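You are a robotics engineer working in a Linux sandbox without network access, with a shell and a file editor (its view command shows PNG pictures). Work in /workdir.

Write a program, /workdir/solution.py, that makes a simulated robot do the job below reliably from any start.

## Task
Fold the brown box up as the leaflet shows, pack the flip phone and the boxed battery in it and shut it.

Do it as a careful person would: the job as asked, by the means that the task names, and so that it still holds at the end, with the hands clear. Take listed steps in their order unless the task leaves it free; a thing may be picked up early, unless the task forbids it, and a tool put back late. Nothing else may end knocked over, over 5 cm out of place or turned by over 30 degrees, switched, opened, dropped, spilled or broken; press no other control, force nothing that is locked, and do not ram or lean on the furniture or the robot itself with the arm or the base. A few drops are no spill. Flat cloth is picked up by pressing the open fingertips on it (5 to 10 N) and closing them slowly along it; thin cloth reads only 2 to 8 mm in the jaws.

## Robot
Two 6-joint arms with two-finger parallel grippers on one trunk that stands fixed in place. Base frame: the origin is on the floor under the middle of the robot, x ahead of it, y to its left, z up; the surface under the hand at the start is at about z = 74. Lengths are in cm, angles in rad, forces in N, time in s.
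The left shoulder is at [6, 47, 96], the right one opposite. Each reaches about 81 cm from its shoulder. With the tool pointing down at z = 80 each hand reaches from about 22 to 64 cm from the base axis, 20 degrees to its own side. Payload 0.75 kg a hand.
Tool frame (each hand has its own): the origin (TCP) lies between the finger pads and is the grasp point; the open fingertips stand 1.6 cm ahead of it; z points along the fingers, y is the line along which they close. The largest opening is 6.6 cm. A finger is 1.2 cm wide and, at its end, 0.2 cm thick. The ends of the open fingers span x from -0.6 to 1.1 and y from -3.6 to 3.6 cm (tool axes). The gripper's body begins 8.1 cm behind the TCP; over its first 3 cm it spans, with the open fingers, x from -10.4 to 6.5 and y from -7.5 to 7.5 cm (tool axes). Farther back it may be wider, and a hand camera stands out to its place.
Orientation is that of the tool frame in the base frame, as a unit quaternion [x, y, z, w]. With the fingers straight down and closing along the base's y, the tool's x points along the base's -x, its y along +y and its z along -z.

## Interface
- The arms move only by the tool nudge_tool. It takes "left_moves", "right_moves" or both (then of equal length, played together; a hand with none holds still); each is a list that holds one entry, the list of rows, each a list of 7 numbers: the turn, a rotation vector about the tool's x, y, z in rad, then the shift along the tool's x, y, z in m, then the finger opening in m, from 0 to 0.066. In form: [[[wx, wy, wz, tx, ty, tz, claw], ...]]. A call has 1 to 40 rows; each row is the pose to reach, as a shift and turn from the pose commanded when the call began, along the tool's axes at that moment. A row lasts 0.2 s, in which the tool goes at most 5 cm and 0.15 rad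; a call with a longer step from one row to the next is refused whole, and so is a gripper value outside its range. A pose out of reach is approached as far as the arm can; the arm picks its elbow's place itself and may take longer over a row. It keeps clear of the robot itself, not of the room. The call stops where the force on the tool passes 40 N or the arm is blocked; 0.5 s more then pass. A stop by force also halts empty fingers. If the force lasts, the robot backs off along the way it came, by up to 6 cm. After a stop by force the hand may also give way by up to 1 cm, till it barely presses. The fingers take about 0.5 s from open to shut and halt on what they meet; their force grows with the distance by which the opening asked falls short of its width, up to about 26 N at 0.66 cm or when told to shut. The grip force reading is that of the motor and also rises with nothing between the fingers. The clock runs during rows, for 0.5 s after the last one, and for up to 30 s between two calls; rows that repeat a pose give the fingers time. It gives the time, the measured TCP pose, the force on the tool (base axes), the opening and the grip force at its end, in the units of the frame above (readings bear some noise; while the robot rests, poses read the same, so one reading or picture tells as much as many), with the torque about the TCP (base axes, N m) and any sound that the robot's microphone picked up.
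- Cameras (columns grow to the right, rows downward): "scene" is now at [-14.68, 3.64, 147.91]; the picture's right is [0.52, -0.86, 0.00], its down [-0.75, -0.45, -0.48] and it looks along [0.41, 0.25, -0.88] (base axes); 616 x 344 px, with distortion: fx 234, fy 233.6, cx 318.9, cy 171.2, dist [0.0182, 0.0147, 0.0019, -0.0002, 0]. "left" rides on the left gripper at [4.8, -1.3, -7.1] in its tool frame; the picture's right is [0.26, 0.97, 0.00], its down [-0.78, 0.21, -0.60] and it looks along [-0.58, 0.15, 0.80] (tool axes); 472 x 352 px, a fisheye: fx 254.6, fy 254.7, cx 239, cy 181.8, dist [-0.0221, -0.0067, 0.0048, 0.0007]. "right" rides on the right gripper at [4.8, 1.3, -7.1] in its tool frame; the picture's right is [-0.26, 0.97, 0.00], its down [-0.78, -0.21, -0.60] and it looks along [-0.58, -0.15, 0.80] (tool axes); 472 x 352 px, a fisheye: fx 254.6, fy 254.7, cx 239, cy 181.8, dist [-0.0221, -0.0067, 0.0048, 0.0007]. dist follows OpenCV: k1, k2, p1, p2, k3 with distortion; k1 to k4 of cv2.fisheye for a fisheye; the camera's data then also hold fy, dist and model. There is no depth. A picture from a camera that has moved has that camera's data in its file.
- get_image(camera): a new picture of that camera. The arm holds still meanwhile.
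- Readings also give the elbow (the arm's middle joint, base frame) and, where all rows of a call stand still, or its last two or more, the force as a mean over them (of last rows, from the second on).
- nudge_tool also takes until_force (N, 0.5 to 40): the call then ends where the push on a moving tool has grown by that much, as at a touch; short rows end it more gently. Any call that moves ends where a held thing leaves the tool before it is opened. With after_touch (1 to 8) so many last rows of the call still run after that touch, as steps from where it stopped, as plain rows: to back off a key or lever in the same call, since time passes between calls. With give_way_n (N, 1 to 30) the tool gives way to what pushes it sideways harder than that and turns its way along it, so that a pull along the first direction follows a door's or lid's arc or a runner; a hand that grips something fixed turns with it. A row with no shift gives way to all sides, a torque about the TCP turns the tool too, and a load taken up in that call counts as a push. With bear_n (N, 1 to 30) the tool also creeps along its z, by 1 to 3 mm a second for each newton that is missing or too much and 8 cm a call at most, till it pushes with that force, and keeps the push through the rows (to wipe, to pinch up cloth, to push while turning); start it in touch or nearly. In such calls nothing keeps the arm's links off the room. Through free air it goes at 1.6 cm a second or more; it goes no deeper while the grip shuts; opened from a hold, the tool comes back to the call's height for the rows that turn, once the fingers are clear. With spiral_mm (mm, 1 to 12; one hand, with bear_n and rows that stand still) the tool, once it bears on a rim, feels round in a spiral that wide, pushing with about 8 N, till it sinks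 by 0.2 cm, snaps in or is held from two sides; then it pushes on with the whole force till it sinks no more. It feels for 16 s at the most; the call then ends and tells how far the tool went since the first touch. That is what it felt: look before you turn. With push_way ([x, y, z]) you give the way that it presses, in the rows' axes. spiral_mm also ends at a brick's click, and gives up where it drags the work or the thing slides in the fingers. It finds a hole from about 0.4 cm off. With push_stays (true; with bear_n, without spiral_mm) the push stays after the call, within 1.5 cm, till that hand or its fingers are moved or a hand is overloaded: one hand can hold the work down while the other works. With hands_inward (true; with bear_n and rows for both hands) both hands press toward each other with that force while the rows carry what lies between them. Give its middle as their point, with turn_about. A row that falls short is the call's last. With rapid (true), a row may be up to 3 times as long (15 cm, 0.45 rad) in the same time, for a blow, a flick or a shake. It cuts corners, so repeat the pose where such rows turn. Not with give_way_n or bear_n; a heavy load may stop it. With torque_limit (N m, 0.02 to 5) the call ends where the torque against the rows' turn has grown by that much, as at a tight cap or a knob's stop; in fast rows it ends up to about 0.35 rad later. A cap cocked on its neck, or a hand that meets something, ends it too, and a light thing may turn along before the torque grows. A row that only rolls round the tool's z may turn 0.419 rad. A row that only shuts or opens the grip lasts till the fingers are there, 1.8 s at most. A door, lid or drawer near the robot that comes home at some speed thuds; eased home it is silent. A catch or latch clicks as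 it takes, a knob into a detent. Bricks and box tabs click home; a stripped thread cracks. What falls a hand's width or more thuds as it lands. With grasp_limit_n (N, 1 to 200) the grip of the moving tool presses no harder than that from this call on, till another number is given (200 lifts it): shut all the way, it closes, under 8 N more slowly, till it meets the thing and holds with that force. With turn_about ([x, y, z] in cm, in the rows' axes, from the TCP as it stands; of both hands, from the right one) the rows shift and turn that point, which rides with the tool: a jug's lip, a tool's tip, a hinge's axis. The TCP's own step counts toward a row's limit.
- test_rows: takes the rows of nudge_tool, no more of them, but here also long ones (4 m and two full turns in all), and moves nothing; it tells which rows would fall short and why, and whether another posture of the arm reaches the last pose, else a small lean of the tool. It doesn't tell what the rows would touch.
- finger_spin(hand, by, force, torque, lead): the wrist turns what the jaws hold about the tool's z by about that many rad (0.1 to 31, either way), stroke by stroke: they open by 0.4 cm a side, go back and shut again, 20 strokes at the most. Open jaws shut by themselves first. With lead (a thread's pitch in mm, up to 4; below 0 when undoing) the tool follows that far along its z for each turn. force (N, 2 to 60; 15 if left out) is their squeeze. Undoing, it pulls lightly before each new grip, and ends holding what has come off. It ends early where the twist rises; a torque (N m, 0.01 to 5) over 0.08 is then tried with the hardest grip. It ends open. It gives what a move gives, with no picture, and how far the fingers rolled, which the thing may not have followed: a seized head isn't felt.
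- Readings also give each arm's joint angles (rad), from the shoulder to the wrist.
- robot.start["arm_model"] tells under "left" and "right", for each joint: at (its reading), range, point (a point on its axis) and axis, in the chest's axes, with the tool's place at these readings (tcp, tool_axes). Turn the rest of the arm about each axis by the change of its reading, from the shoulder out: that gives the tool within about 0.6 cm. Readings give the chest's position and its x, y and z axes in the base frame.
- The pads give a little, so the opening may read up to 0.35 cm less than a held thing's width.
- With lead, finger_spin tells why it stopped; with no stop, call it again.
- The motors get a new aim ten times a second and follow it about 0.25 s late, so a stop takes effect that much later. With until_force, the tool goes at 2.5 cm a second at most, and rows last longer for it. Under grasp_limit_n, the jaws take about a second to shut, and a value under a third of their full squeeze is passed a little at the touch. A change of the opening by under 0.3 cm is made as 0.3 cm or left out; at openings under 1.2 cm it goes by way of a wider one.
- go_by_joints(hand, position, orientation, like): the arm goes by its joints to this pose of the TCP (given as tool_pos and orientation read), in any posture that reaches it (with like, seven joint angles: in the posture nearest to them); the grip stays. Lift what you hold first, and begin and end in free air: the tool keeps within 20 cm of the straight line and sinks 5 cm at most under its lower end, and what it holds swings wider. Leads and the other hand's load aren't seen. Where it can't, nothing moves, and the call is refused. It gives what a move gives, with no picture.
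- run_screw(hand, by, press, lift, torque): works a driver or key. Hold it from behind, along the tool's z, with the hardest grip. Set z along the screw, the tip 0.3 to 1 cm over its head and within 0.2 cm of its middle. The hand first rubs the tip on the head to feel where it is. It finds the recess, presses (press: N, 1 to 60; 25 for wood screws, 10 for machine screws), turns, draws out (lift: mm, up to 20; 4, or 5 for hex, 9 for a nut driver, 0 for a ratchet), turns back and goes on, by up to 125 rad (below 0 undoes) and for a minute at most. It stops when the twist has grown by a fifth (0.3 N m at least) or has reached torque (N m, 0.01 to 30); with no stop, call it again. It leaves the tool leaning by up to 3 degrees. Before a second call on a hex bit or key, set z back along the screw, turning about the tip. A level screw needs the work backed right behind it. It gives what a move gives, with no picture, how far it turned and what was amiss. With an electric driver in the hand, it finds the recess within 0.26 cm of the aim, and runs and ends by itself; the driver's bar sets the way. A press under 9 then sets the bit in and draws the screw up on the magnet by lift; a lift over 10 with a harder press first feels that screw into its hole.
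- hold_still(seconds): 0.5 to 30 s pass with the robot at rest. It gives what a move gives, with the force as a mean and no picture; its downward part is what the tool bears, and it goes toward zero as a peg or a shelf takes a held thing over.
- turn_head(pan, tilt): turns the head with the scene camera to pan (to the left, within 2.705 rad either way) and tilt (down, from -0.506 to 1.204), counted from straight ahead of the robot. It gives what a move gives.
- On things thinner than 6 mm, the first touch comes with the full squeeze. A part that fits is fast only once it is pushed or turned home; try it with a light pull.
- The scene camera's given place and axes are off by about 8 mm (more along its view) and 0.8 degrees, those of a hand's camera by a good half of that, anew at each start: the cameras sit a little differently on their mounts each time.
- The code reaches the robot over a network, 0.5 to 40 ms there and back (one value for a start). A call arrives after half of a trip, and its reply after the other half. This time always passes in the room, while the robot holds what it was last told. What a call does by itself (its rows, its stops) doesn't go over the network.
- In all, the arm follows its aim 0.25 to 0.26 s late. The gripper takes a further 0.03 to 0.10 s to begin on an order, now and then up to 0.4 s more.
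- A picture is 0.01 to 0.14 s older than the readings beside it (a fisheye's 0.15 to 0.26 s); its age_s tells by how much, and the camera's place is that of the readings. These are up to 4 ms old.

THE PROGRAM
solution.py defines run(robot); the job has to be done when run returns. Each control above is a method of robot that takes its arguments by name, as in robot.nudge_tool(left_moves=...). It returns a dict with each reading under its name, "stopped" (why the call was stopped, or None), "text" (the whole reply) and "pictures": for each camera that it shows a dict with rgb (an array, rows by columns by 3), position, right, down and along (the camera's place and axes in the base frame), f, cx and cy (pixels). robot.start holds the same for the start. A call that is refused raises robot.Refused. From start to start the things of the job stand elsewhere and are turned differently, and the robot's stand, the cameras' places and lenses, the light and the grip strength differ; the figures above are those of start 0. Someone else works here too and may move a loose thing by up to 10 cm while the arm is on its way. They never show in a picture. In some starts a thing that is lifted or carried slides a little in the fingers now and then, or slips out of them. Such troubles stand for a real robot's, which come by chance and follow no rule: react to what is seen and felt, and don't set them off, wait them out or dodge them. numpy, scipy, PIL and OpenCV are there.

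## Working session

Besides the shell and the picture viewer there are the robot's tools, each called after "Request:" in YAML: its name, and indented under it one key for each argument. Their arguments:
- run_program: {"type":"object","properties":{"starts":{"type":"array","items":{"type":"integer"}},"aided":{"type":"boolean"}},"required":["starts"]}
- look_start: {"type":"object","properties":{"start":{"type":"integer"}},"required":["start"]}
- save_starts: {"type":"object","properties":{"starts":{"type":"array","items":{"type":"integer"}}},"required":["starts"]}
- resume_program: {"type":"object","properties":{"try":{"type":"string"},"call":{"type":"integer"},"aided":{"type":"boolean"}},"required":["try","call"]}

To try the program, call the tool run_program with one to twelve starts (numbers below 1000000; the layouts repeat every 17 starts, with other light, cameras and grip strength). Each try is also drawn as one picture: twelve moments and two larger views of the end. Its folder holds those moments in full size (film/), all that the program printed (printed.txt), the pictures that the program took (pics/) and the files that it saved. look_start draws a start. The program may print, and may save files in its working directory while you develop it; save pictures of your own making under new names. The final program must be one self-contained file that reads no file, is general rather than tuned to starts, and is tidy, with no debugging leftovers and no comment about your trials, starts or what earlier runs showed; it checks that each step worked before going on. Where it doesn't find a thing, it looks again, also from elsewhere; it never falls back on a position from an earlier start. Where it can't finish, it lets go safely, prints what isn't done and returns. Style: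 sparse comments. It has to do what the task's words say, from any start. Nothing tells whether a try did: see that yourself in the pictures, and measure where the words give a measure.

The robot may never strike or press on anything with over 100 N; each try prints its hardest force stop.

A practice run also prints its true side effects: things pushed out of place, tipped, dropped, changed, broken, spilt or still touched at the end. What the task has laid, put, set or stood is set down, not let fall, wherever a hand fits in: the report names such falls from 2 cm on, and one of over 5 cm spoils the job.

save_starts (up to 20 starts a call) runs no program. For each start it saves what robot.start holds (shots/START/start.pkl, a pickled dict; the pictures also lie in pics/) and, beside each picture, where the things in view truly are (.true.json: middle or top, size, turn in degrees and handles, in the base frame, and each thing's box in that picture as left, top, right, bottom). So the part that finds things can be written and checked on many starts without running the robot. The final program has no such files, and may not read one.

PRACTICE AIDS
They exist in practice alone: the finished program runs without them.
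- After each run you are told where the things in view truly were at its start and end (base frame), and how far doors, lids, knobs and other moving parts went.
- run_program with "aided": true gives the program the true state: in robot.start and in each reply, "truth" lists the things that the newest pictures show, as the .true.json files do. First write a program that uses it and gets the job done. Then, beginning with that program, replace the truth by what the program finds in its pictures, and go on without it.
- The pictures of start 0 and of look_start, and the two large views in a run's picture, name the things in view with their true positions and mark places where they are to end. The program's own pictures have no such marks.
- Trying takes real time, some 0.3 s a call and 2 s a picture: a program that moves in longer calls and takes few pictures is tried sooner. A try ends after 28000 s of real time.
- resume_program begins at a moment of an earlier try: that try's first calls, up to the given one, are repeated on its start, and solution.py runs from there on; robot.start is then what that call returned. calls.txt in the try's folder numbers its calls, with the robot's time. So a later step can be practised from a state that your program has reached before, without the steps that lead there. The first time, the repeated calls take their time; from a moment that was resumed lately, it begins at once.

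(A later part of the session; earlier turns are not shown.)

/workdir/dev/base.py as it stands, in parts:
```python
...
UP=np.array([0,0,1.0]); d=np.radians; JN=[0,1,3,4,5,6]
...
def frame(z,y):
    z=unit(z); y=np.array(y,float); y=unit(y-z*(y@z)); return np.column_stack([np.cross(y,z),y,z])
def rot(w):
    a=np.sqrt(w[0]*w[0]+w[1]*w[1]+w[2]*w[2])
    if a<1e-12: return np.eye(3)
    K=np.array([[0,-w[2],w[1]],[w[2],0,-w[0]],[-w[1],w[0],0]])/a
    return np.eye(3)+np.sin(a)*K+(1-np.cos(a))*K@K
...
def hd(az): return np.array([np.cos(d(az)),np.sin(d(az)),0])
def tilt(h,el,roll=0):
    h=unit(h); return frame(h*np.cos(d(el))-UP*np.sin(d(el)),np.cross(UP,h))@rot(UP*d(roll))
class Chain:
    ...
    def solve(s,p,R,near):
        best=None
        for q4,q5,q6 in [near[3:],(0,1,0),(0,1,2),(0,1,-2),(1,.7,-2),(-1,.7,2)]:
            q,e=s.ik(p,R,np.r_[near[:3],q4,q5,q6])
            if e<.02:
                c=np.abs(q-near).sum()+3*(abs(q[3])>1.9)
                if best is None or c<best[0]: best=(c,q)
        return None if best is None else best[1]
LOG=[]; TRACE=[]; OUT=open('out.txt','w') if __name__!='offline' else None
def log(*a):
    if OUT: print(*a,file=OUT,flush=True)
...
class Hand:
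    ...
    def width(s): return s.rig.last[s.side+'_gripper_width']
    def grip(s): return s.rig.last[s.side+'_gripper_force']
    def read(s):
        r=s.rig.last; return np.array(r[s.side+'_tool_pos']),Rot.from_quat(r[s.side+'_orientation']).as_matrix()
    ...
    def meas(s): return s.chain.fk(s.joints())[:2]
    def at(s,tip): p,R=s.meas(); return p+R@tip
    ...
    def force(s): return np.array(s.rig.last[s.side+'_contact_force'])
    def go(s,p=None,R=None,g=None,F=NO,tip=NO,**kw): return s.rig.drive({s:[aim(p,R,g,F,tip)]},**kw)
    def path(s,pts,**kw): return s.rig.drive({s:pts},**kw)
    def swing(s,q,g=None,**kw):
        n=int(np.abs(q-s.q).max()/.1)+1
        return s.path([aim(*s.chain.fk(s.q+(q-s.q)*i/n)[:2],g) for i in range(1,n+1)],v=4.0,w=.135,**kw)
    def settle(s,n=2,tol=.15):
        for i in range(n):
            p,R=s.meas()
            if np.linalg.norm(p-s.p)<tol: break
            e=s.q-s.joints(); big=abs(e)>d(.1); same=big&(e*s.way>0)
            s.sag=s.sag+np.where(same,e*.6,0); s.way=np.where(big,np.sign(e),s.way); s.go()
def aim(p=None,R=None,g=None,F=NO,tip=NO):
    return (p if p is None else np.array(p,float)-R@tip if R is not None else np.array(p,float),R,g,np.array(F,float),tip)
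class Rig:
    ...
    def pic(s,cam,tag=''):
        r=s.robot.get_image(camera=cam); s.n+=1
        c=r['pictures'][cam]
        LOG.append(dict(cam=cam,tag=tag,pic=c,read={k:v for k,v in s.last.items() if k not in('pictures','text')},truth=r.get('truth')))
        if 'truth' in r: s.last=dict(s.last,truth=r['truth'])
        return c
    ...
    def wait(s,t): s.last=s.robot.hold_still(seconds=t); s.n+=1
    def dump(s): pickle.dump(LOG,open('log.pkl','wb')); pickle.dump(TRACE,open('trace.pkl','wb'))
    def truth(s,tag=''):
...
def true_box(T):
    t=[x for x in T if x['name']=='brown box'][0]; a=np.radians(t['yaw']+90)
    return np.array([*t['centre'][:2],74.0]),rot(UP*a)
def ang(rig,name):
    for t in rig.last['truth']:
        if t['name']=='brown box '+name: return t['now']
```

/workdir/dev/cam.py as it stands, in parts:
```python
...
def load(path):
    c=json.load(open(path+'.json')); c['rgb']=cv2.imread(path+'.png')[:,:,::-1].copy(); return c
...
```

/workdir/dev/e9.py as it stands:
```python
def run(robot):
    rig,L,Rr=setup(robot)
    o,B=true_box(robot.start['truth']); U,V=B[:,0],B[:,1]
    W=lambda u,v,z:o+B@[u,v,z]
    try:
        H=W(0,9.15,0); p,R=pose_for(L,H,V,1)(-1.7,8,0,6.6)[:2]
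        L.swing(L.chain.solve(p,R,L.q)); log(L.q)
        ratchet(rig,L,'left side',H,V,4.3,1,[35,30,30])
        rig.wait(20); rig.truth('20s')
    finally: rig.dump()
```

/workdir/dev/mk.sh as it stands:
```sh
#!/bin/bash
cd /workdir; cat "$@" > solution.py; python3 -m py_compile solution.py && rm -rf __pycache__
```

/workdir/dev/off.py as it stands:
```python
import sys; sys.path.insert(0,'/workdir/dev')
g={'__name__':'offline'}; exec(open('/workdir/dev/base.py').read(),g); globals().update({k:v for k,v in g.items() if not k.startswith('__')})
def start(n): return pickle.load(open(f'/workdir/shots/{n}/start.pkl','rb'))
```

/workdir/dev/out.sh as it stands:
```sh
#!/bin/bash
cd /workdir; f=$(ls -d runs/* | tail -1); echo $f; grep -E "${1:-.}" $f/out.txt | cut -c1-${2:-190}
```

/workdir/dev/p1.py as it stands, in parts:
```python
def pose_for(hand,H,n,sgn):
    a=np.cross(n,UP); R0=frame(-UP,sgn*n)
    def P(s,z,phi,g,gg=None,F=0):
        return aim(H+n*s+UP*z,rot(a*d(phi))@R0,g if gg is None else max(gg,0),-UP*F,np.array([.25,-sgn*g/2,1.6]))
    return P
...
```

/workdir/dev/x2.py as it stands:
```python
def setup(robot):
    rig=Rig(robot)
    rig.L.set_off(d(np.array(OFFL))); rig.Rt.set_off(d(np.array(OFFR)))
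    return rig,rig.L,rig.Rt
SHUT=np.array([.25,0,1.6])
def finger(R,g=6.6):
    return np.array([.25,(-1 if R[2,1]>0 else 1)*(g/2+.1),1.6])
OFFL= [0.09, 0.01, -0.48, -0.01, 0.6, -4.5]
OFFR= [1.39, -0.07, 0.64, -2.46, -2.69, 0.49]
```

```bash
cd /workdir; cat > dev/e11.py <<'E'
QUIET=True
def run(robot):
    rig,L,Rr=setup(robot)
    try:
        T=robot.start['truth']
        for name,hu,hv,nu,nv,Lf,sgn in [('left side',0,9.15,0,1,4.3,1),('left lid wing',16.4,8.73,0,1,3.49,1)]:
            first=True
            for f0,press,lim in [(-2.5,16,10),(-3.5,16,10),(-4.5,16,10),(-5.5,16,10),(-3.5,22,15),(-4.5,22,15),(-3.5,10,8),(-4.5,10,8),(-3.5,16,20),(-4.5,16,20)]:
                o,B=true_box(T); H=o+B@[hu,hv,0]; n=B@[nu,nv,0]; P=pose_for(L,H,n,sgn); s=Lf+.55-6.6; z=.45
                def tips():
                    g=L.width(); a,b=[L.at(np.array([.25,k*sgn*g/2,1.6]))-H for k in(-1,1)]
                    return '[%.2f %.2f | %.2f %.2f] g%.2f %.0fN Fz%.0f '%(a@n,a[2],b@n,b[2],g,L.grip(),L.force()[2])
                if first: L.swing(L.chain.solve(*P(s,7,f0,6.6)[:2],L.q)); first=False
                L.path([P(s,2.5,f0,6.6),P(s,1.4,f0,6.6)]); L.settle()
                L.path([P(s,z,f0,6.6),P(s,z,f0,6.6,F=press)],v=.4); m=tips()
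                g=6.05
                L.path([P(s,z,f0,g,g-.9,press)],hold=3,grasp_limit_n=lim); m+=tips()
                L.path([P(s,z,2,g,g-.9,press),P(s,z,7,g,g-.9,press)]); m+=tips()
                log('RES',name,f0,press,lim,m,ang(rig,name))
                L.path([P(s,z,7,6.6,6.6,press),P(s,1.5,3,6.6)],touch=True); T=rig.last['truth']
                if not any(t['name']=='brown box' for t in T): break
    finally: rig.dump()
E
dev/mk.sh dev/base.py dev/x2.py dev/p1.py dev/e11.py; python3 dev/mock.py 2
```

```text
mock ok
```

Request:
run_program:
  starts: [2]
  aided: true

```text
start 2: the program ran to its end; ended at 135 s after 112 calls; force stops 1, the hardest at 40 N; side effects: none; picture: runs/014_start2/film.png
truly, at the start (base frame, cm): brown box middle [34.9, 9.5, 74.1], turned -78.0 degrees; flip phone middle [29.2, 36.7, 74.9], turned -63.0 degrees; brown box inside top [35.1, 9.5, 74.3], turned -78.0 degrees; boxed battery middle [47.9, -9.3, 74.8], turned 177.0 degrees; brown box right side middle [37.3, -1.6, 74.1], turned to 0.0 degrees (shut 90.0, open 0.0); brown box right front ear middle [29.5, -3.3, 74.1], turned to -0.0 degrees (shut 90.0, open 0.0); brown box right back ear middle [44.9, 0.1, 74.1], turned to 0.0 degrees (shut 90.0, open 0.0); brown box front wall middle [27.2, 7.8, 74.1], turned to -0.0 degrees (shut 90.0, open 0.0); brown box wall top middle [24.8, 7.3, 74.1], turned to -0.0 degrees (shut 90.0, open 0.0); brown box left lid wing middle [47.7, 22.8, 74.1], turned to 0.0 degrees (shut 90.0, open 0.0); brown box inner wall middle [22.4, 6.7, 74.1], turned to -0.0 degrees (shut 90.0, open 0.0); brown box left back ear middle [40.1, 22.2, 74.1], turned to 0.0 degrees (shut 90.0, open 0.0); brown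 box back wall middle [42.5, 11.1, 74.1], turned to -0.0 degrees (shut 90.0, open 0.0); brown box right lid wing middle [52.1, 2.7, 74.1], turned to 0.0 degrees (shut 90.0, open 0.0); brown box left side middle [32.5, 20.5, 74.1], turned to 0.0 degrees (shut 90.0, open 0.0); brown box lid middle [49.7, 12.7, 74.1], turned to -0.0 degrees (shut 90.0, open 0.0)
truly, at the end (base frame, cm): brown box middle [36.6, 6.4, 74.2], turned -76.0 degrees; flip phone middle [29.2, 36.7, 74.9], turned -63.0 degrees; brown box inside top [36.8, 6.4, 74.3], turned -76.0 degrees; boxed battery middle [47.9, -9.3, 74.8], turned 177.0 degrees; brown box left lid wing middle [49.0, 20.0, 74.3], turned to 5.2 degrees (shut 90.0, open 0.0); brown box left back ear middle [41.4, 19.2, 74.2], turned to 0.9 degrees (shut 90.0, open 0.0); brown box lid middle [51.3, 10.0, 74.1], turned to 0.4 degrees (shut 90.0, open 0.0); brown box lid flap middle [57.9, 11.7, 74.2], turned to 0.8 degrees (shut 90.0, open 0.0); brown box back wall middle [44.2, 8.3, 74.2], turned to -0.5 degrees (shut 90.0, open 0.0); brown box left side middle [33.9, 17.4, 74.2], turned to 0.5 degrees (shut 90.0, open 0.0); brown box right lid wing middle [54.0, 0.1, 74.2], turned to 1.0 degrees (shut 90.0, open 0.0); box leaflet middle [70.8, 10.7, 87.3], turned -91.0 degrees; brown box right back ear middle [46.8, -2.7, 74.2], turned to 0.2 degrees (shut 90.0, open 0.0); brown box right side middle [39.3, -4.6, 74.2], turned to 0.4 degrees (shut 90.0, open 0.0); brown box right front ear middle [31.5, -6.5, 74.2], turned to 0.1 degrees (shut 90.0, open 0.0); brown box left front ear middle [26.1, 15.4, 74.2], turned to 0.4 degrees (shut 90.0, open 0.0)
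truly, parts that move: brown box right side turns from 90 (shut) to 0 (open) degrees: 0 at the start, 0 to 0.5 on the way, 0.4 at the end; brown box right front ear turns from 90 (shut) to 0 (open) degrees: -0 at the start, -0 to 0.4 on the way, 0.1 at the end; brown box right back ear turns from 90 (shut) to 0 (open) degrees: 0 at the start, 0 to 0.6 on the way, 0.2 at the end; brown box front wall turns from 90 (shut) to 0 (open) degrees: -0 at the start, -0 to 0.4 on the way, 0.1 at the end; brown box wall top turns from 90 (shut) to 0 (open) degrees: -0 at the start, -0.1 to -0 on the way, -0.1 at the end; brown box left lid wing turns from 90 (shut) to 0 (open) degrees: 0 at the start, 0 to 21.3 on the way, 5.2 at the end; brown box inner wall turns from 90 (shut) to 0 (open) degrees: -0 at the start, -0 to -0 on the way, -0 at the end; brown box left back ear turns from 90 (shut) to 0 (open) degrees: 0 at the start, 0 to 1.4 on the way, 0.9 at the end
```

```bash
cd /workdir; dev/out.sh 'RES|!'
```

```text
runs/014_start2
RES left side -2.5 16 10 [-1.73 0.43 | 4.86 0.19] g6.60 0N Fz19 [-1.66 0.43 | 4.35 0.26] g6.02 9N Fz20 [-1.66 0.43 | 4.24 1.18] g5.95 8N Fz20  13.0
RES left side -3.5 16 10 [-1.52 0.47 | 4.90 0.15] g6.43 0N Fz20 [-1.20 0.42 | 4.37 0.18] g5.58 8N Fz21 [-1.19 0.43 | 4.27 1.13] g5.51 9N Fz22  13.2
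RES left side -4.5 16 10 [-1.55 0.61 | 4.93 0.17] g6.49 0N Fz22 [-0.71 0.43 | 4.80 0.17] g5.51 6N Fz28 [-0.73 0.44 | 4.39 1.15] g5.17 0N Fz27  11.9
RES left side -5.5 16 10 [-1.52 0.67 | 4.88 0.15] g6.43 0N Fz25 [-0.36 0.41 | 4.87 0.14] g5.24 6N Fz32 [-0.39 0.43 | 4.55 1.19] g5.00 0N Fz26  0.7
   ! stopped in row 2 (left hand): the force on the tool passed its limit at 40 N (the readings are from after the stop); the commanded pose is now the measured one
RES left side -3.5 22 15 [-1.37 0.46 | 5.08 0.15] g6.46 0N Fz25 [-1.02 0.40 | 4.31 0.21] g5.34 7N Fz23 [-1.02 0.42 | 4.20 1.14] g5.27 6N Fz25  13.0
RES left side -4.5 22 15 [-1.38 0.54 | 5.04 0.15] g6.43 0N Fz26 [-0.65 0.40 | 4.44 0.17] g5.10 0N Fz27 [-0.66 0.43 | 4.32 1.14] g5.03 0N Fz26  0.3
RES left side -3.5 10 8 [-1.58 0.54 | 4.90 0.17] g6.49 0N Fz12 [-1.11 0.43 | 4.35 0.19] g5.47 8N Fz15 [-1.15 0.44 | 4.21 1.18] g5.41 9N Fz16  14.1
RES left side -4.5 10 8 [-1.64 0.62 | 4.83 0.14] g6.49 0N Fz17 [-0.76 0.42 | 4.77 0.16] g5.54 5N Fz21 [-0.79 0.45 | 4.43 1.17] g5.27 0N Fz15  0.4
RES left side -3.5 16 20 [-1.59 0.52 | 4.83 0.18] g6.43 0N Fz17 [-1.08 0.43 | 4.43 0.24] g5.51 13N Fz21 [-1.09 0.43 | 4.30 1.16] g5.44 11N Fz20  13.5
RES left side -4.5 16 20 [-1.53 0.60 | 4.94 0.16] g6.49 0N Fz18 [-0.62 0.43 | 4.45 0.19] g5.07 0N Fz24 [-0.65 0.43 | 4.30 1.13] g5.00 0N Fz22  0.1
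RES left lid wing -2.5 16 10 [-2.55 0.51 | 4.05 0.31] g6.60 1N Fz20 [-2.47 0.48 | 3.48 0.36] g5.95 9N Fz19 [-2.46 0.52 | 2.74 1.16] g5.24 0N Fz17  0.7
RES left lid wing -3.5 16 10 [-2.59 0.50 | 3.89 0.23] g6.49 0N Fz16 [-2.39 0.48 | 3.59 0.25] g5.98 9N Fz18 [-2.31 0.52 | 2.95 1.18] g5.30 0N Fz17  0.5
RES left lid wing -4.5 16 10 [-2.31 0.52 | 4.17 0.21] g6.49 0N Fz22 [-2.11 0.46 | 3.73 0.22] g5.85 9N Fz22 [-2.15 0.51 | 3.54 1.30] g5.75 9N Fz22  17.3
RES left lid wing -5.5 16 10 [-2.38 0.65 | 4.09 0.22] g6.49 0N Fz21 [-1.54 0.48 | 3.82 0.21] g5.37 4N Fz25 [-1.56 0.48 | 3.46 1.21] g5.07 0N Fz22  3.8
RES left lid wing -3.5 22 15 [-2.36 0.48 | 4.23 0.23] g6.60 2N Fz24 [-2.21 0.48 | 3.47 0.31] g5.68 13N Fz23 [-2.18 0.50 | 3.35 1.25] g5.58 14N Fz24  19.7
RES left lid wing -4.5 22 15 [-2.40 0.51 | 4.02 0.24] g6.43 0N Fz22 [-2.24 0.50 | 3.45 0.27] g5.71 13N Fz23 [-2.24 0.48 | 3.28 1.25] g5.58 12N Fz25  20.5
RES left lid wing -3.5 10 8 [-2.41 0.52 | 4.07 0.24] g6.49 0N Fz13 [-2.26 0.50 | 3.55 0.28] g5.81 9N Fz14 [-2.25 0.50 | 3.41 1.22] g5.71 6N Fz13  20.5
RES left lid wing -4.5 10 8 [-2.39 0.66 | 4.13 0.24] g6.53 0N Fz16 [-1.83 0.49 | 3.54 0.23] g5.37 8N Fz17 [-1.90 0.50 | 3.35 1.21] g5.30 6N Fz14  21.0
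RES left lid wing -3.5 16 20 [-2.47 0.51 | 4.12 0.25] g6.60 0N Fz19 [-2.05 0.51 | 3.49 0.33] g5.54 13N Fz20 [-2.03 0.51 | 3.36 1.22] g5.44 10N Fz20  20.7
RES left lid wing -4.5 16 20 [-2.61 0.61 | 3.84 0.24] g6.46 0N Fz18 [-1.86 0.48 | 3.60 0.25] g5.47 10N Fz22 [-1.88 0.51 | 3.44 1.22] g5.37 6N Fz21  21.3
```

```bash
cd /workdir
cat > dev/p1.py <<'E'
def pose_for(hand,H,n,sgn):
    a=np.cross(n,UP); R0=frame(-UP,sgn*n)
    def P(s,z,phi,g,gg=None,F=0):
        return aim(H+n*s+UP*z,rot(a*d(phi))@R0,g if gg is None else max(gg,0),-UP*F,np.array([.25,-sgn*g/2,1.6]))
    return P
def ratchet(rig,hand,name,H,n,Lf,sgn,phis,holds,press=17,lim=15):
    P=pose_for(hand,H,n,sgn); s0=Lf+.5-6.6; z=.45
    def tips(tag):
        g=hand.width(); a,b=[hand.at(np.array([.25,k*sgn*g/2,1.6]))-H for k in(-1,1)]
        log('RES %s [%.2f %.2f | %.2f %.2f] g%.2f %.0fN Fz%.0f '%(tag,a@n,a[2],b@n,b[2],g,hand.grip(),hand.force()[2]),ang(rig,name),true_box(rig.last['truth'])[0][:2]); return a@n,g
    th0=0
    for k,(phi,hold) in enumerate(zip(phis,holds)):
        f0=-3.7 if k==0 else 2
        s=s0
        hand.path([P(s,2.5,f0,6.6),P(s,1.4,f0,6.6)]); hand.settle()
        if k: th0=ang(rig,name)
        hf=Lf*np.sin(d(th0))-(6*np.sin(d(f0)) if k else 0)
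        G=lambda f:-s*np.cos(d(f))+np.sqrt(max(Lf**2-(hf-s*np.sin(d(f))*(f>0))**2,0))
        g=G(0)
        hand.path([P(s,z,f0,6.6),P(s,z,f0,6.6,F=press)],v=.4); tips('down')
        hand.path([P(s,z,f0,g,g-1.6,press)],hold=3,grasp_limit_n=lim); s,gm=tips('closed')
        hand.path([P(s,z,f,G(f),G(f)-1.2,press) for f in np.arange(5,phi+1,5)]); s,gm=tips(f'rot{phi}')
        if k==len(phis)-1:
            hand.path([P(s,z,phi,g,g-1.2,press) for g in np.linspace(gm,.3,6)],hold=3); s,gm=tips('shut'); rig.pic(hand.side)
            if hold: rig.wait(hold); tips('held')
            hand.path([P(s,.6,phi,gm,gm),P(s-.5,1,phi,2,4.)],hold=2,touch=True); tips('open'); hand.go(hand.p-hand.R[:,2]*6); tips('off')
        else:
            if hold: rig.wait(hold); tips('held')
            hand.path([P(s,z,phi,gm,gm,5),P(s0,.7,phi*.7,6.6,6.6),P(s0,1.2,3,6.6)],touch=True); tips('open')
E
sed -i "s/\[35,30,30\])/[35,30,30],[10,0,0])/; s/rig.wait(20); rig.truth('20s')/rig.wait(20); log('RES',ang(rig,'left side'))/" dev/e9.py
dev/mk.sh dev/base.py dev/x2.py dev/p1.py dev/e9.py; python3 dev/mock.py 2
```

```text
mock ok
```

Request:
run_program:
  starts: [2]
  aided: true

```text
start 2: the program ran to its end; ended at 60 s after 24 calls; force stops 2, the hardest at 40 N; side effects: none; picture: runs/015_start2/film.png
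truly, at the start (base frame, cm): brown box middle [34.9, 9.5, 74.1], turned -78.0 degrees; flip phone middle [29.2, 36.7, 74.9], turned -63.0 degrees; brown box inside top [35.1, 9.5, 74.3], turned -78.0 degrees; boxed battery middle [47.9, -9.3, 74.8], turned 177.0 degrees; brown box right side middle [37.3, -1.6, 74.1], turned to 0.0 degrees (shut 90.0, open 0.0); brown box right front ear middle [29.5, -3.3, 74.1], turned to -0.0 degrees (shut 90.0, open 0.0); brown box right back ear middle [44.9, 0.1, 74.1], turned to 0.0 degrees (shut 90.0, open 0.0); brown box front wall middle [27.2, 7.8, 74.1], turned to -0.0 degrees (shut 90.0, open 0.0); brown box wall top middle [24.8, 7.3, 74.1], turned to -0.0 degrees (shut 90.0, open 0.0); brown box left lid wing middle [47.7, 22.8, 74.1], turned to 0.0 degrees (shut 90.0, open 0.0); brown box inner wall middle [22.4, 6.7, 74.1], turned to -0.0 degrees (shut 90.0, open 0.0); brown box left back ear middle [40.1, 22.2, 74.1], turned to 0.0 degrees (shut 90.0, open 0.0); brown box back wall middle [42.5, 11.1, 74.1], turned to -0.0 degrees (shut 90.0, open 0.0); brown box right lid wing middle [52.1, 2.7, 74.1], turned to 0.0 degrees (shut 90.0, open 0.0); brown box left side middle [32.5, 20.5, 74.1], turned to 0.0 degrees (shut 90.0, open 0.0); brown box lid middle [49.7, 12.7, 74.1], turned to -0.0 degrees (shut 90.0, open 0.0)
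truly, at the end (base frame, cm): brown box middle [35.6, 8.2, 74.1], turned -76.0 degrees; flip phone middle [29.2, 36.7, 74.9], turned -63.0 degrees; brown box inside top [35.7, 8.2, 74.3], turned -76.0 degrees; boxed battery middle [47.9, -9.3, 74.8], turned 177.0 degrees; brown box left side middle [32.9, 19.1, 74.8], turned to 18.7 degrees (shut 90.0, open 0.0); brown box left back ear middle [40.4, 20.9, 74.8], turned to 0.0 degrees (shut 90.0, open 0.0); brown box left front ear middle [25.1, 17.1, 74.8], turned to -0.0 degrees (shut 90.0, open 0.0); brown box back wall middle [43.2, 10.1, 74.2], turned to 0.1 degrees (shut 90.0, open 0.0); brown box front wall middle [28.0, 6.3, 74.2], turned to 0.7 degrees (shut 90.0, open 0.0); brown box wall top middle [25.6, 5.7, 74.2], turned to -0.0 degrees (shut 90.0, open 0.0); brown box inner wall middle [23.2, 5.1, 74.2], turned to 0.0 degrees (shut 90.0, open 0.0); brown box left lid wing middle [48.0, 21.8, 74.2], turned to 0.2 degrees (shut 90.0, open 0.0); brown box lid middle [50.3, 11.8, 74.2], turned to -0.1 degrees (shut 90.0, open 0.0); brown box right side middle [38.3, -2.8, 74.2], turned to 0.1 degrees (shut 90.0, open 0.0); brown box right back ear middle [45.8, -0.9, 74.2], turned to 0.4 degrees (shut 90.0, open 0.0); brown box right front ear middle [30.5, -4.7, 74.2], turned to 0.4 degrees (shut 90.0, open 0.0)
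truly, parts that move: brown box right side turns from 90 (shut) to 0 (open) degrees: 0 at the start, 0 to 0.1 on the way, 0.1 at the end; brown box right front ear turns from 90 (shut) to 0 (open) degrees: -0 at the start, -0 to 0.4 on the way, 0.4 at the end; brown box right back ear turns from 90 (shut) to 0 (open) degrees: 0 at the start, 0 to 0.4 on the way, 0.4 at the end; brown box front wall turns from 90 (shut) to 0 (open) degrees: -0 at the start, -0 to 1 on the way, 0.7 at the end; brown box wall top turns from 90 (shut) to 0 (open) degrees: -0 at the start, -0 to -0 on the way, -0 at the end; brown box left lid wing turns from 90 (shut) to 0 (open) degrees: 0 at the start, 0 to 0.2 on the way, 0.2 at the end; brown box inner wall turns from 90 (shut) to 0 (open) degrees: -0 at the start, -0 to -0 on the way, 0 at the end; brown box left back ear turns from 90 (shut) to 0 (open) degrees: 0 at the start, 0 to 0.1 on the way, 0 at the end
```

```bash
cd /workdir; dev/out.sh 'RES|!'
```

```text
runs/015_start2
RES down [-1.63 0.50 | 4.84 0.16] g6.49 0N Fz20  0.0 [34.9  9.5]
RES closed [-1.13 0.41 | 4.40 0.20] g5.54 12N Fz24  0.5 [34.9  9.6]
RES rot35 [-0.70 0.51 | 2.39 2.55] g3.71 0N Fz24  15.7 [34.9  9.6]
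RES held [-0.79 0.50 | 2.29 2.56] g3.71 0N Fz24  15.7 [34.9  9.5]
RES open [-1.80 1.04 | 4.78 1.42] g6.60 0N Fz-4  15.7 [35.3  8.6]
RES down [-1.72 0.43 | 4.87 0.70] g6.60 0N Fz18  15.7 [35.3  8.6]
RES closed [-1.39 0.42 | 3.56 0.63] g4.96 13N Fz18  15.6 [35.2  8.9]
RES rot30 [-1.00 0.49 | 2.76 2.54] g4.28 6N Fz26  44.1 [35.2  8.8]
   ! stopped in row 2 (left hand): the force on the tool passed its limit at 40 N (the readings are from after the stop); the commanded pose is now the measured one
RES open [-1.58 0.52 | 4.05 3.76] g6.49 0N Fz8  16.8 [35.5  8.3]
RES down [-1.84 0.43 | 4.76 0.64] g6.60 0N Fz17  16.8 [35.5  8.1]
RES closed [-1.33 0.44 | 3.26 0.59] g4.59 9N Fz17  16.7 [35.3  8.6]
RES rot30 [-1.03 0.49 | 2.59 2.43] g4.11 5N Fz23  44.2 [35.3  8.6]
   ! stopped in row 5 (left hand): the force on the tool passed its limit at 40 N (the readings are from after the stop); the commanded pose is now the measured one
RES shut [-1.34 0.54 | 2.22 2.54] g4.08 0N Fz4  18.7 [35.6  8.1]
RES open [-2.38 0.58 | 1.17 2.65] g4.11 0N Fz3  18.7 [35.6  8.2]
   ! left hand out of reach, approached as far as the arm can: row 2 (row 2: the arm would meet the other arm; short by 0.6 cm and 0.0 rad) | the left forearm leant on something, up to 4 N
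RES off [-4.74 4.80 | -1.22 6.93] g4.11 0N Fz-4  18.7 [35.6  8.2]
RES 18.7
```

```bash
cd /workdir; cat > dev/e12.py <<'E'
def run(robot):
    rig,L,Rr=setup(robot)
    o,B=true_box(robot.start['truth']); U,V=B[:,0],B[:,1]
    W=lambda u,v,z:o+B@[u,v,z]
    try:
        Rh=tilt(hd(62),55); Rr.swing(Rr.chain.solve(np.array([30,-18,90.]),Rh,Rr.q),0)
        H=W(0,9.15,0); P=pose_for(L,H,V,1); s=-1.8; z=.45; f0=-3.7; press=17
        L.swing(L.chain.solve(*P(s,7,f0,6.6)[:2],L.q))
        L.path([P(s,2.5,f0,6.6),P(s,1.4,f0,6.6)]); L.settle()
        L.path([P(s,z,f0,6.6),P(s,z,f0,6.6,F=press)],v=.4)
        L.path([P(s,z,f0,6.05,4.5,press)],hold=3,grasp_limit_n=15); g=L.width(); s=4.4-g
        G=lambda f:-s*np.cos(d(f))+np.sqrt(4.3**2-(s*np.sin(d(f)))**2)
        L.path([P(s,z,f,G(f),G(f)-1.2,press) for f in np.arange(5,31,5)]); log('RES',ang(rig,'left side')); g=L.width()
        L.path([P(s,z,30,g,g,3),P(s,1.0,30,g,6.6),P(s,5,0,6.6)],touch=True); log('RES',ang(rig,'left side'))
        o,B=true_box(rig.last['truth']); U,V=B[:,0],B[:,1]
        Rl=tilt(-V,50,-90); tl=finger(Rl); log(L.q)
        L.path([aim(W(0,15.5,5),Rl,6.6,tip=tl)]); log(L.q)
        Rr.path([aim(W(0,-6,6),Rh,0,tip=SHUT),aim(W(0,-6,1.5),Rh,0,tip=SHUT)]); Rr.path([aim(W(0,-6,.7),Rh,0,tip=SHUT),aim(W(0,-6,.7),Rh,0,-UP*10,SHUT)],v=.5)
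        def A(th,r=3.4,F=0): return aim(W(0,9.15+r*np.cos(d(th))+.2*np.sin(d(th)),.14+r*np.sin(d(th))-.2*np.cos(d(th))),Rl,6.6,tip=tl)
        o,B=true_box(rig.last['truth'])
        L.path([aim(W(0,14.5,.6),Rl,6.6,tip=tl)]); L.settle(); L.path([aim(W(0,12.7,.45),Rl,6.6,tip=tl)],v=.6,touch=True); log('RES in',ang(rig,'left side'),B.T@(L.at(tl)-o))
        last=10
        for th,hold in [(60,0),(75,0),(90,0),(90,20),(110,0),(130,0),(150,0),(165,0),(165,20)]:
            L.path([A(t) for t in np.linspace(last,th,6)],touch=True); a=ang(rig,'left side'); e=B.T@(L.meas()[0]-L.p); F=B.T@L.force()
            if hold: rig.wait(hold)
            last=max(10,th*.4-10)
            L.path([A(t) for t in np.linspace(th,last,6)],touch=True); log('RES',th,hold,'bent',a,'rest',ang(rig,'left side'),e,F,true_box(rig.last['truth'])[0])
        rig.wait(20); log('RES',ang(rig,'left side'))
    finally: rig.dump()
E
dev/mk.sh dev/base.py dev/x2.py dev/p1.py dev/e12.py; python3 dev/mock.py 2
```

```text
mock ok
```

Request:
run_program:
  starts: [2]
  aided: true

```text
start 2: the program ran to its end; ended at 117 s after 35 calls; force stops 1, the hardest at 40 N; side effects: return box is still touched; picture: runs/016_start2/film.png
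truly, at the start (base frame, cm): brown box middle [34.9, 9.5, 74.1], turned -78.0 degrees; flip phone middle [29.2, 36.7, 74.9], turned -63.0 degrees; brown box inside top [35.1, 9.5, 74.3], turned -78.0 degrees; boxed battery middle [47.9, -9.3, 74.8], turned 177.0 degrees; brown box right side middle [37.3, -1.6, 74.1], turned to 0.0 degrees (shut 90.0, open 0.0); brown box right front ear middle [29.5, -3.3, 74.1], turned to -0.0 degrees (shut 90.0, open 0.0); brown box right back ear middle [44.9, 0.1, 74.1], turned to 0.0 degrees (shut 90.0, open 0.0); brown box front wall middle [27.2, 7.8, 74.1], turned to -0.0 degrees (shut 90.0, open 0.0); brown box wall top middle [24.8, 7.3, 74.1], turned to -0.0 degrees (shut 90.0, open 0.0); brown box left lid wing middle [47.7, 22.8, 74.1], turned to 0.0 degrees (shut 90.0, open 0.0); brown box inner wall middle [22.4, 6.7, 74.1], turned to -0.0 degrees (shut 90.0, open 0.0); brown box left back ear middle [40.1, 22.2, 74.1], turned to 0.0 degrees (shut 90.0, open 0.0); brown box back wall middle [42.5, 11.1, 74.1], turned to -0.0 degrees (shut 90.0, open 0.0); brown box right lid wing middle [52.1, 2.7, 74.1], turned to 0.0 degrees (shut 90.0, open 0.0); brown box left side middle [32.5, 20.5, 74.1], turned to 0.0 degrees (shut 90.0, open 0.0); brown box lid middle [49.7, 12.7, 74.1], turned to -0.0 degrees (shut 90.0, open 0.0)
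truly, at the end (base frame, cm): brown box middle [35.7, 4.5, 74.1], turned -72.0 degrees; flip phone middle [29.2, 36.7, 74.9], turned -63.0 degrees; brown box inside top [35.8, 4.6, 74.3], turned -72.0 degrees; boxed battery middle [48.1, -9.6, 74.8], turned 177.0 degrees; brown box left side middle [32.8, 13.7, 76.3], turned to 77.4 degrees (shut 90.0, open 0.0); brown box right side middle [39.1, -6.2, 74.2], turned to 1.1 degrees (shut 90.0, open 0.0); brown box left back ear middle [40.0, 16.4, 76.2], turned to -9.4 degrees (shut 90.0, open 0.0); brown box front wall middle [28.2, 2.2, 74.2], turned to 0.1 degrees (shut 90.0, open 0.0); brown box back wall middle [43.1, 6.9, 74.1], turned to 0.0 degrees (shut 90.0, open 0.0); brown box left front ear middle [25.0, 11.7, 76.1], turned to -9.5 degrees (shut 90.0, open 0.0); brown box wall top middle [25.8, 1.4, 74.2], turned to -0.0 degrees (shut 90.0, open 0.0); brown box right back ear middle [46.5, -3.9, 74.2], turned to 0.5 degrees (shut 90.0, open 0.0); brown box right front ear middle [31.4, -8.6, 74.2], turned to 0.4 degrees (shut 90.0, open 0.0); brown box inner wall middle [23.5, 0.7, 74.2], turned to -0.0 degrees (shut 90.0, open 0.0); brown box left lid wing middle [47.2, 19.0, 74.2], turned to 0.0 degrees (shut 90.0, open 0.0); brown box lid middle [50.1, 9.1, 74.1], turned to -0.0 degrees (shut 90.0, open 0.0)
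truly, parts that move: brown box right side turns from 90 (shut) to 0 (open) degrees: 0 at the start, 0 to 2 on the way, 1.1 at the end; brown box right front ear turns from 90 (shut) to 0 (open) degrees: -0 at the start, -0 to 0.5 on the way, 0.4 at the end; brown box right back ear turns from 90 (shut) to 0 (open) degrees: 0 at the start, 0 to 0.5 on the way, 0.5 at the end; brown box front wall turns from 90 (shut) to 0 (open) degrees: -0 at the start, -0 to 0.4 on the way, 0.1 at the end; brown box wall top turns from 90 (shut) to 0 (open) degrees: -0 at the start, -0 to -0 on the way, -0 at the end; brown box left lid wing turns from 90 (shut) to 0 (open) degrees: 0 at the start, 0 to 0 on the way, 0 at the end; brown box inner wall turns from 90 (shut) to 0 (open) degrees: -0 at the start, -0 to -0 on the way, -0 at the end; brown box left back ear turns from 90 (shut) to 0 (open) degrees: 0 at the start, -27.5 to 0.1 on the way, -9.4 at the end
```

```bash
cd /workdir; dev/out.sh 'RES|!'
```

```text
runs/016_start2
RES 10.9
RES 10.9
RES in 13.0 [ 0.21 12.84  0.38]
RES 60 0 bent 37.5 rest 19.0 [ 0.15  0.59 -0.53] [-0.31  5.31 -6.6 ] [35.3  8.3 74. ]
RES 75 0 bent 56.1 rest 25.8 [ 0.12  0.62 -0.63] [-0.4   7.17 -6.6 ] [35.3  8.3 74. ]
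RES 90 0 bent 79.3 rest 38.1 [ 0.03  0.38 -0.38] [-3.25  9.47  3.5 ] [35.3  8.2 74. ]
RES 90 20 bent 81.1 rest 48.9 [ 0.07  0.35 -0.27] [-4.28  9.92  4.1 ] [35.3  8.2 74. ]
RES 110 0 bent 101.7 rest 52.3 [ 0.14  0.36 -0.29] [-3.72  8.35  3.2 ] [35.3  8.2 74. ]
RES 130 0 bent 122.9 rest 61.4 [ 0.25  0.48 -0.27] [-3.29 10.2   4.  ] [35.3  8.2 74. ]
RES 150 0 bent 141.2 rest 71.7 [0.2  0.56 0.07] [-7.43 17.62 17.4 ] [35.4  8.1 74. ]
   ! stopped in row 6 (left hand): the force on the tool passed its limit at 40 N (the readings are from after the stop); the commanded pose is now the measured one
RES 165 0 bent 146.3 rest 77.5 [0. 0. 0.] [ 0.34 -0.28  1.2 ] [35.4  6.9 74. ]
RES 165 20 bent 79.2 rest 77.5 [-0.33  0.06 -0.15] [-2.2   5.13  3.9 ] [35.7  4.5 74. ]
RES 77.4
```

```bash
cd /workdir
head -12 runs/016_start2/calls.txt | cut -c1-150; grep -n -m14 '^#\|RES' runs/016_start2/out.txt | cut -c1-150; python3 - <<'E'
s=open('/workdir/dev/base.py').read()
s=s.replace("    def dump(s): pickle","""    def mark(s,name,**extra):
        log('MARK',name,s.n)
        MARKS[name]=pickle.dumps(dict(n=s.n,model={k:s.model[k] for k in('arm_model','chest position')},hands={h.side:{k:v for k,v in h.__dict__.items() if k not in('rig','chain')} for h in(s.L,s.Rt)},extra=extra))
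    def dump(s): pickle.dump(MARKS,open('marks.pkl','wb')); pickle""").replace("LOG=[];","MARKS={}; LOG=[];")
s+='''def revive(robot):
    import base64; m=pickle.loads(base64.b64decode(SAVED)); rig=Rig(robot,m['model']); rig.n=m['n']
    for h in(rig.L,rig.Rt): h.__dict__.update(m['hands'][h.side])
    return rig,rig.L,rig.Rt,m['extra']
'''
open('/workdir/dev/base.py','w').write(s)
E
cat > dev/saved.py <<'E'
# saved.py RUN MARK -> dev/_saved.py, /tmp/state.pkl (for mock)
import sys,pickle,base64,glob,numpy as np
from scipy.spatial.transform import Rotation as Rot
run=glob.glob(f'/workdir/runs/{sys.argv[1]}*')[0]
b=pickle.load(open(run+'/marks.pkl','rb'))[sys.argv[2]]; m=pickle.loads(b)
open('/workdir/dev/_saved.py','w').write(f'SAVED={base64.b64encode(b)!r}\n'); print(run.split('/')[-1],'call',m['n'])
st={}
for k,h in m['hands'].items():
    st[k+'_tool_pos']=list(h['cmd'][0]); st[k+'_orientation']=list(Rot.from_matrix(h['cmd'][1]).as_quat()); st[k+'_joint angles']=list(np.insert(h['q']-h['off'],2,0))
pickle.dump(st,open('/tmp/state.pkl','wb'))
E
python3 - <<'E'
s=open('/workdir/dev/e12.py').read()
s=s.replace("        last=10\n","        last=10; rig.mark('in')\n").replace("[(60,0),(75,0),(90,0),(90,20),(110,0),(130,0),(150,0),(165,0),(165,20)]","[(115,0),(115,0),(115,3),(115,6),(115,12),(115,25),(115,30),(115,60),(115,120)]")
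s=s.replace("if hold: rig.wait(hold)","while hold>0: rig.wait(min(hold,30)); hold-=30").replace("last=max(10,th*.4-10)","last=40")
s=s.replace("log('RES',th,hold,","log('RES',th,rig.last['t'],")
open('/workdir/dev/e12.py','w').write(s)
E
dev/mk.sh dev/base.py dev/x2.py dev/p1.py dev/e12.py; python3 dev/mock.py 2
```

```text
1 4.2 s nudge_tool
2 6.3 s nudge_tool
3 7.4 s nudge_tool
4 8.2 s nudge_tool
5 9.7 s nudge_tool
6 11.0 s nudge_tool
7 13.0 s nudge_tool
8 15.1 s nudge_tool
9 16.9 s nudge_tool
10 19.4 s nudge_tool
11 20.5 s nudge_tool
12 21.4 s nudge_tool
1:#1 r [ 30. -18.  90.] err [-0.15  0.03  0.2 ] [0.3 0.3 0.3] F [ 4.1  5.1 -0.7] g 0.0 26.2 
2:#2 l [32.9 20.1 82.4] err [ 0.23  0.34 -0.08] [ 0.9 -0.3 -0.5] F [ 1.  -1.   2.7] g 6.6 0.2 
3:#3 l [32.9 20.1 76.8] err [ 0.12  0.15 -0.02] [ 0.3 -0.5  0.1] F [ 1.  -1.6  2.8] g 6.6 0.1 
4:#4 l [32.9 20.1 76.8] err [ 0.01 -0.09 -0.08] [-0.   0.2  0.5] F [-3.7  4.6  2.5] g 6.6 0.0 
5:#5 l [32.9 20.1 75.8] err [ 0.04 -0.13  0.14] [ 0.3 -0.5 -1.2] F [ 4.5 -6.8 18.9] g 6.46 0.0 
6:#6 l [33.  19.8 75.9] err [-0.08  0.35  0.05] [ 1.1  0.1 -1.3] F [-2.8  4.7 23.5] g 5.47 12.9 
7:#7 l [33.2 18.9 77.1] err [ 0.07 -0.35 -0.33] [-2.2  0.9  2. ] F [-1.   7.1 21.2] g 3.81 0.2 
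8:RES 10.9
9:#8 l [32.8 20.7 80.6] err [-0.06 -0.02 -0.1 ] [-0.1  0.4  0.6] F [ 5.7 -6.3 -3. ] g 6.6 0.0 
10:RES 10.9
12:#9 l [32.4 22.  82.4] err [0.31 0.08 0.1 ] [ 0.3 -0.7  0.6] F [ 1.1 -1.   2.9] g 6.6 0.0 
14:#10 r [36.3  1.9 77. ] err [-0.01  0.02 -0.07] [-0.2 -0.1  0.1] F [-4.6 -5.   3.4] g 0.0 26.0 
15:#11 r [36.3  1.9 76.2] err [-0.01 -0.01 -0.06] [-0.4 -0.2  0.7] F [4.5 4.9 9.5] g 0.0 26.1 
16:#12 l [32.6 21.  78. ] err [0.45 0.13 0.15] [ 0.1 -0.6  0.8] F [-4.   2.8  4.1] g 6.6 0.1 
mock ok
```

Request:
run_program:
  starts: [2]
  aided: true

```text
start 2: the program ran to its end; ended at 338 s after 46 calls; force stops 0; side effects: return box is still touched; picture: runs/017_start2/film.png
truly, at the start (base frame, cm): brown box middle [34.9, 9.5, 74.1], turned -78.0 degrees; flip phone middle [29.2, 36.7, 74.9], turned -63.0 degrees; brown box inside top [35.1, 9.5, 74.3], turned -78.0 degrees; boxed battery middle [47.9, -9.3, 74.8], turned 177.0 degrees; brown box right side middle [37.3, -1.6, 74.1], turned to 0.0 degrees (shut 90.0, open 0.0); brown box right front ear middle [29.5, -3.3, 74.1], turned to -0.0 degrees (shut 90.0, open 0.0); brown box right back ear middle [44.9, 0.1, 74.1], turned to 0.0 degrees (shut 90.0, open 0.0); brown box front wall middle [27.2, 7.8, 74.1], turned to -0.0 degrees (shut 90.0, open 0.0); brown box wall top middle [24.8, 7.3, 74.1], turned to -0.0 degrees (shut 90.0, open 0.0); brown box left lid wing middle [47.7, 22.8, 74.1], turned to 0.0 degrees (shut 90.0, open 0.0); brown box inner wall middle [22.4, 6.7, 74.1], turned to -0.0 degrees (shut 90.0, open 0.0); brown box left back ear middle [40.1, 22.2, 74.1], turned to 0.0 degrees (shut 90.0, open 0.0); brown box back wall middle [42.5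, 11.1, 74.1], turned to -0.0 degrees (shut 90.0, open 0.0); brown box right lid wing middle [52.1, 2.7, 74.1], turned to 0.0 degrees (shut 90.0, open 0.0); brown box left side middle [32.5, 20.5, 74.1], turned to 0.0 degrees (shut 90.0, open 0.0); brown box lid middle [49.7, 12.7, 74.1], turned to -0.0 degrees (shut 90.0, open 0.0)
truly, at the end (base frame, cm): brown box middle [35.2, 8.2, 74.1], turned -77.0 degrees; flip phone middle [29.2, 36.7, 74.9], turned -63.0 degrees; brown box inside top [35.4, 8.2, 74.3], turned -77.0 degrees; boxed battery middle [47.9, -9.3, 74.8], turned 177.0 degrees; brown box left side middle [33.0, 17.9, 76.1], turned to 66.5 degrees (shut 90.0, open 0.0); brown box right side middle [37.7, -2.9, 74.2], turned to 0.3 degrees (shut 90.0, open 0.0); brown box left back ear middle [40.6, 19.6, 76.1], turned to 0.1 degrees (shut 90.0, open 0.0); brown box left front ear middle [25.2, 16.1, 76.1], turned to 0.1 degrees (shut 90.0, open 0.0); brown box right front ear middle [29.9, -4.6, 74.2], turned to 0.3 degrees (shut 90.0, open 0.0); brown box right back ear middle [45.3, -1.1, 74.2], turned to 0.4 degrees (shut 90.0, open 0.0); brown box front wall middle [27.6, 6.4, 74.2], turned to 0.3 degrees (shut 90.0, open 0.0); brown box back wall middle [42.9, 9.9, 74.1], turned to 0.1 degrees (shut 90.0, open 0.0); brown box wall top middle [25.2, 5.9, 74.2], turned to -0.0 degrees (shut 90.0, open 0.0); brown box inner wall middle [22.8, 5.3, 74.2], turned to -0.0 degrees (shut 90.0, open 0.0); brown box left lid wing middle [48.0, 21.5, 74.2], turned to -0.0 degrees (shut 90.0, open 0.0); brown box right lid wing middle [52.5, 1.6, 74.2], turned to 0.0 degrees (shut 90.0, open 0.0)
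truly, parts that move: brown box right side turns from 90 (shut) to 0 (open) degrees: 0 at the start, 0 to 0.3 on the way, 0.3 at the end; brown box right front ear turns from 90 (shut) to 0 (open) degrees: -0 at the start, -0 to 0.4 on the way, 0.3 at the end; brown box right back ear turns from 90 (shut) to 0 (open) degrees: 0 at the start, 0 to 0.5 on the way, 0.4 at the end; brown box front wall turns from 90 (shut) to 0 (open) degrees: -0 at the start, -0 to 0.5 on the way, 0.3 at the end; brown box wall top turns from 90 (shut) to 0 (open) degrees: -0 at the start, -0 to -0 on the way, -0 at the end; brown box left lid wing turns from 90 (shut) to 0 (open) degrees: 0 at the start, 0 to 0 on the way, -0 at the end; brown box inner wall turns from 90 (shut) to 0 (open) degrees: -0 at the start, -0 to -0 on the way, -0 at the end; brown box left back ear turns from 90 (shut) to 0 (open) degrees: 0 at the start, 0 to 0.1 on the way, 0.1 at the end
```

```bash
cd /workdir; dev/out.sh 'RES|!|MARK'
```

```text
runs/017_start2
RES 4.8
RES 4.9
RES in 8.6 [ 0.18 13.09  0.28]
MARK in 16
RES 115 28.1 bent 107.4 rest 53.3 [ 0.23  0.55 -0.41] [-3.36  9.91  4.1 ] [35.3  8.4 74. ]
RES 115 31.6 bent 107.4 rest 55.8 [ 0.18  0.52 -0.35] [-4.23  8.37  3.7 ] [35.3  8.4 74. ]
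RES 115 38.6 bent 107.4 rest 61.8 [ 0.21  0.5  -0.33] [-3.27  8.96  4.1 ] [35.2  8.4 74. ]
RES 115 48.5 bent 107.2 rest 63.5 [ 0.19  0.46 -0.29] [-4.31  8.9   2.7 ] [35.2  8.4 74. ]
RES 115 64.5 bent 107.4 rest 64.7 [ 0.18  0.44 -0.32] [-3.05  7.68  2.4 ] [35.2  8.3 74. ]
RES 115 93.4 bent 107.5 rest 65.9 [ 0.2   0.42 -0.29] [-4.47  8.63  3.8 ] [35.2  8.3 74. ]
RES 115 127.4 bent 106.3 rest 65.9 [ 0.17  0.45 -0.28] [-3.96  8.2   2.6 ] [35.2  8.2 74. ]
RES 115 191.8 bent 107.2 rest 66.5 [ 0.12  0.36 -0.3 ] [-3.84  7.35  3.6 ] [35.2  8.2 74. ]
RES 115 317.5 bent 105.3 rest 66.5 [ 0.11  0.41 -0.28] [-3.35  8.16  2.7 ] [35.2  8.1 74. ]
RES 66.5
```

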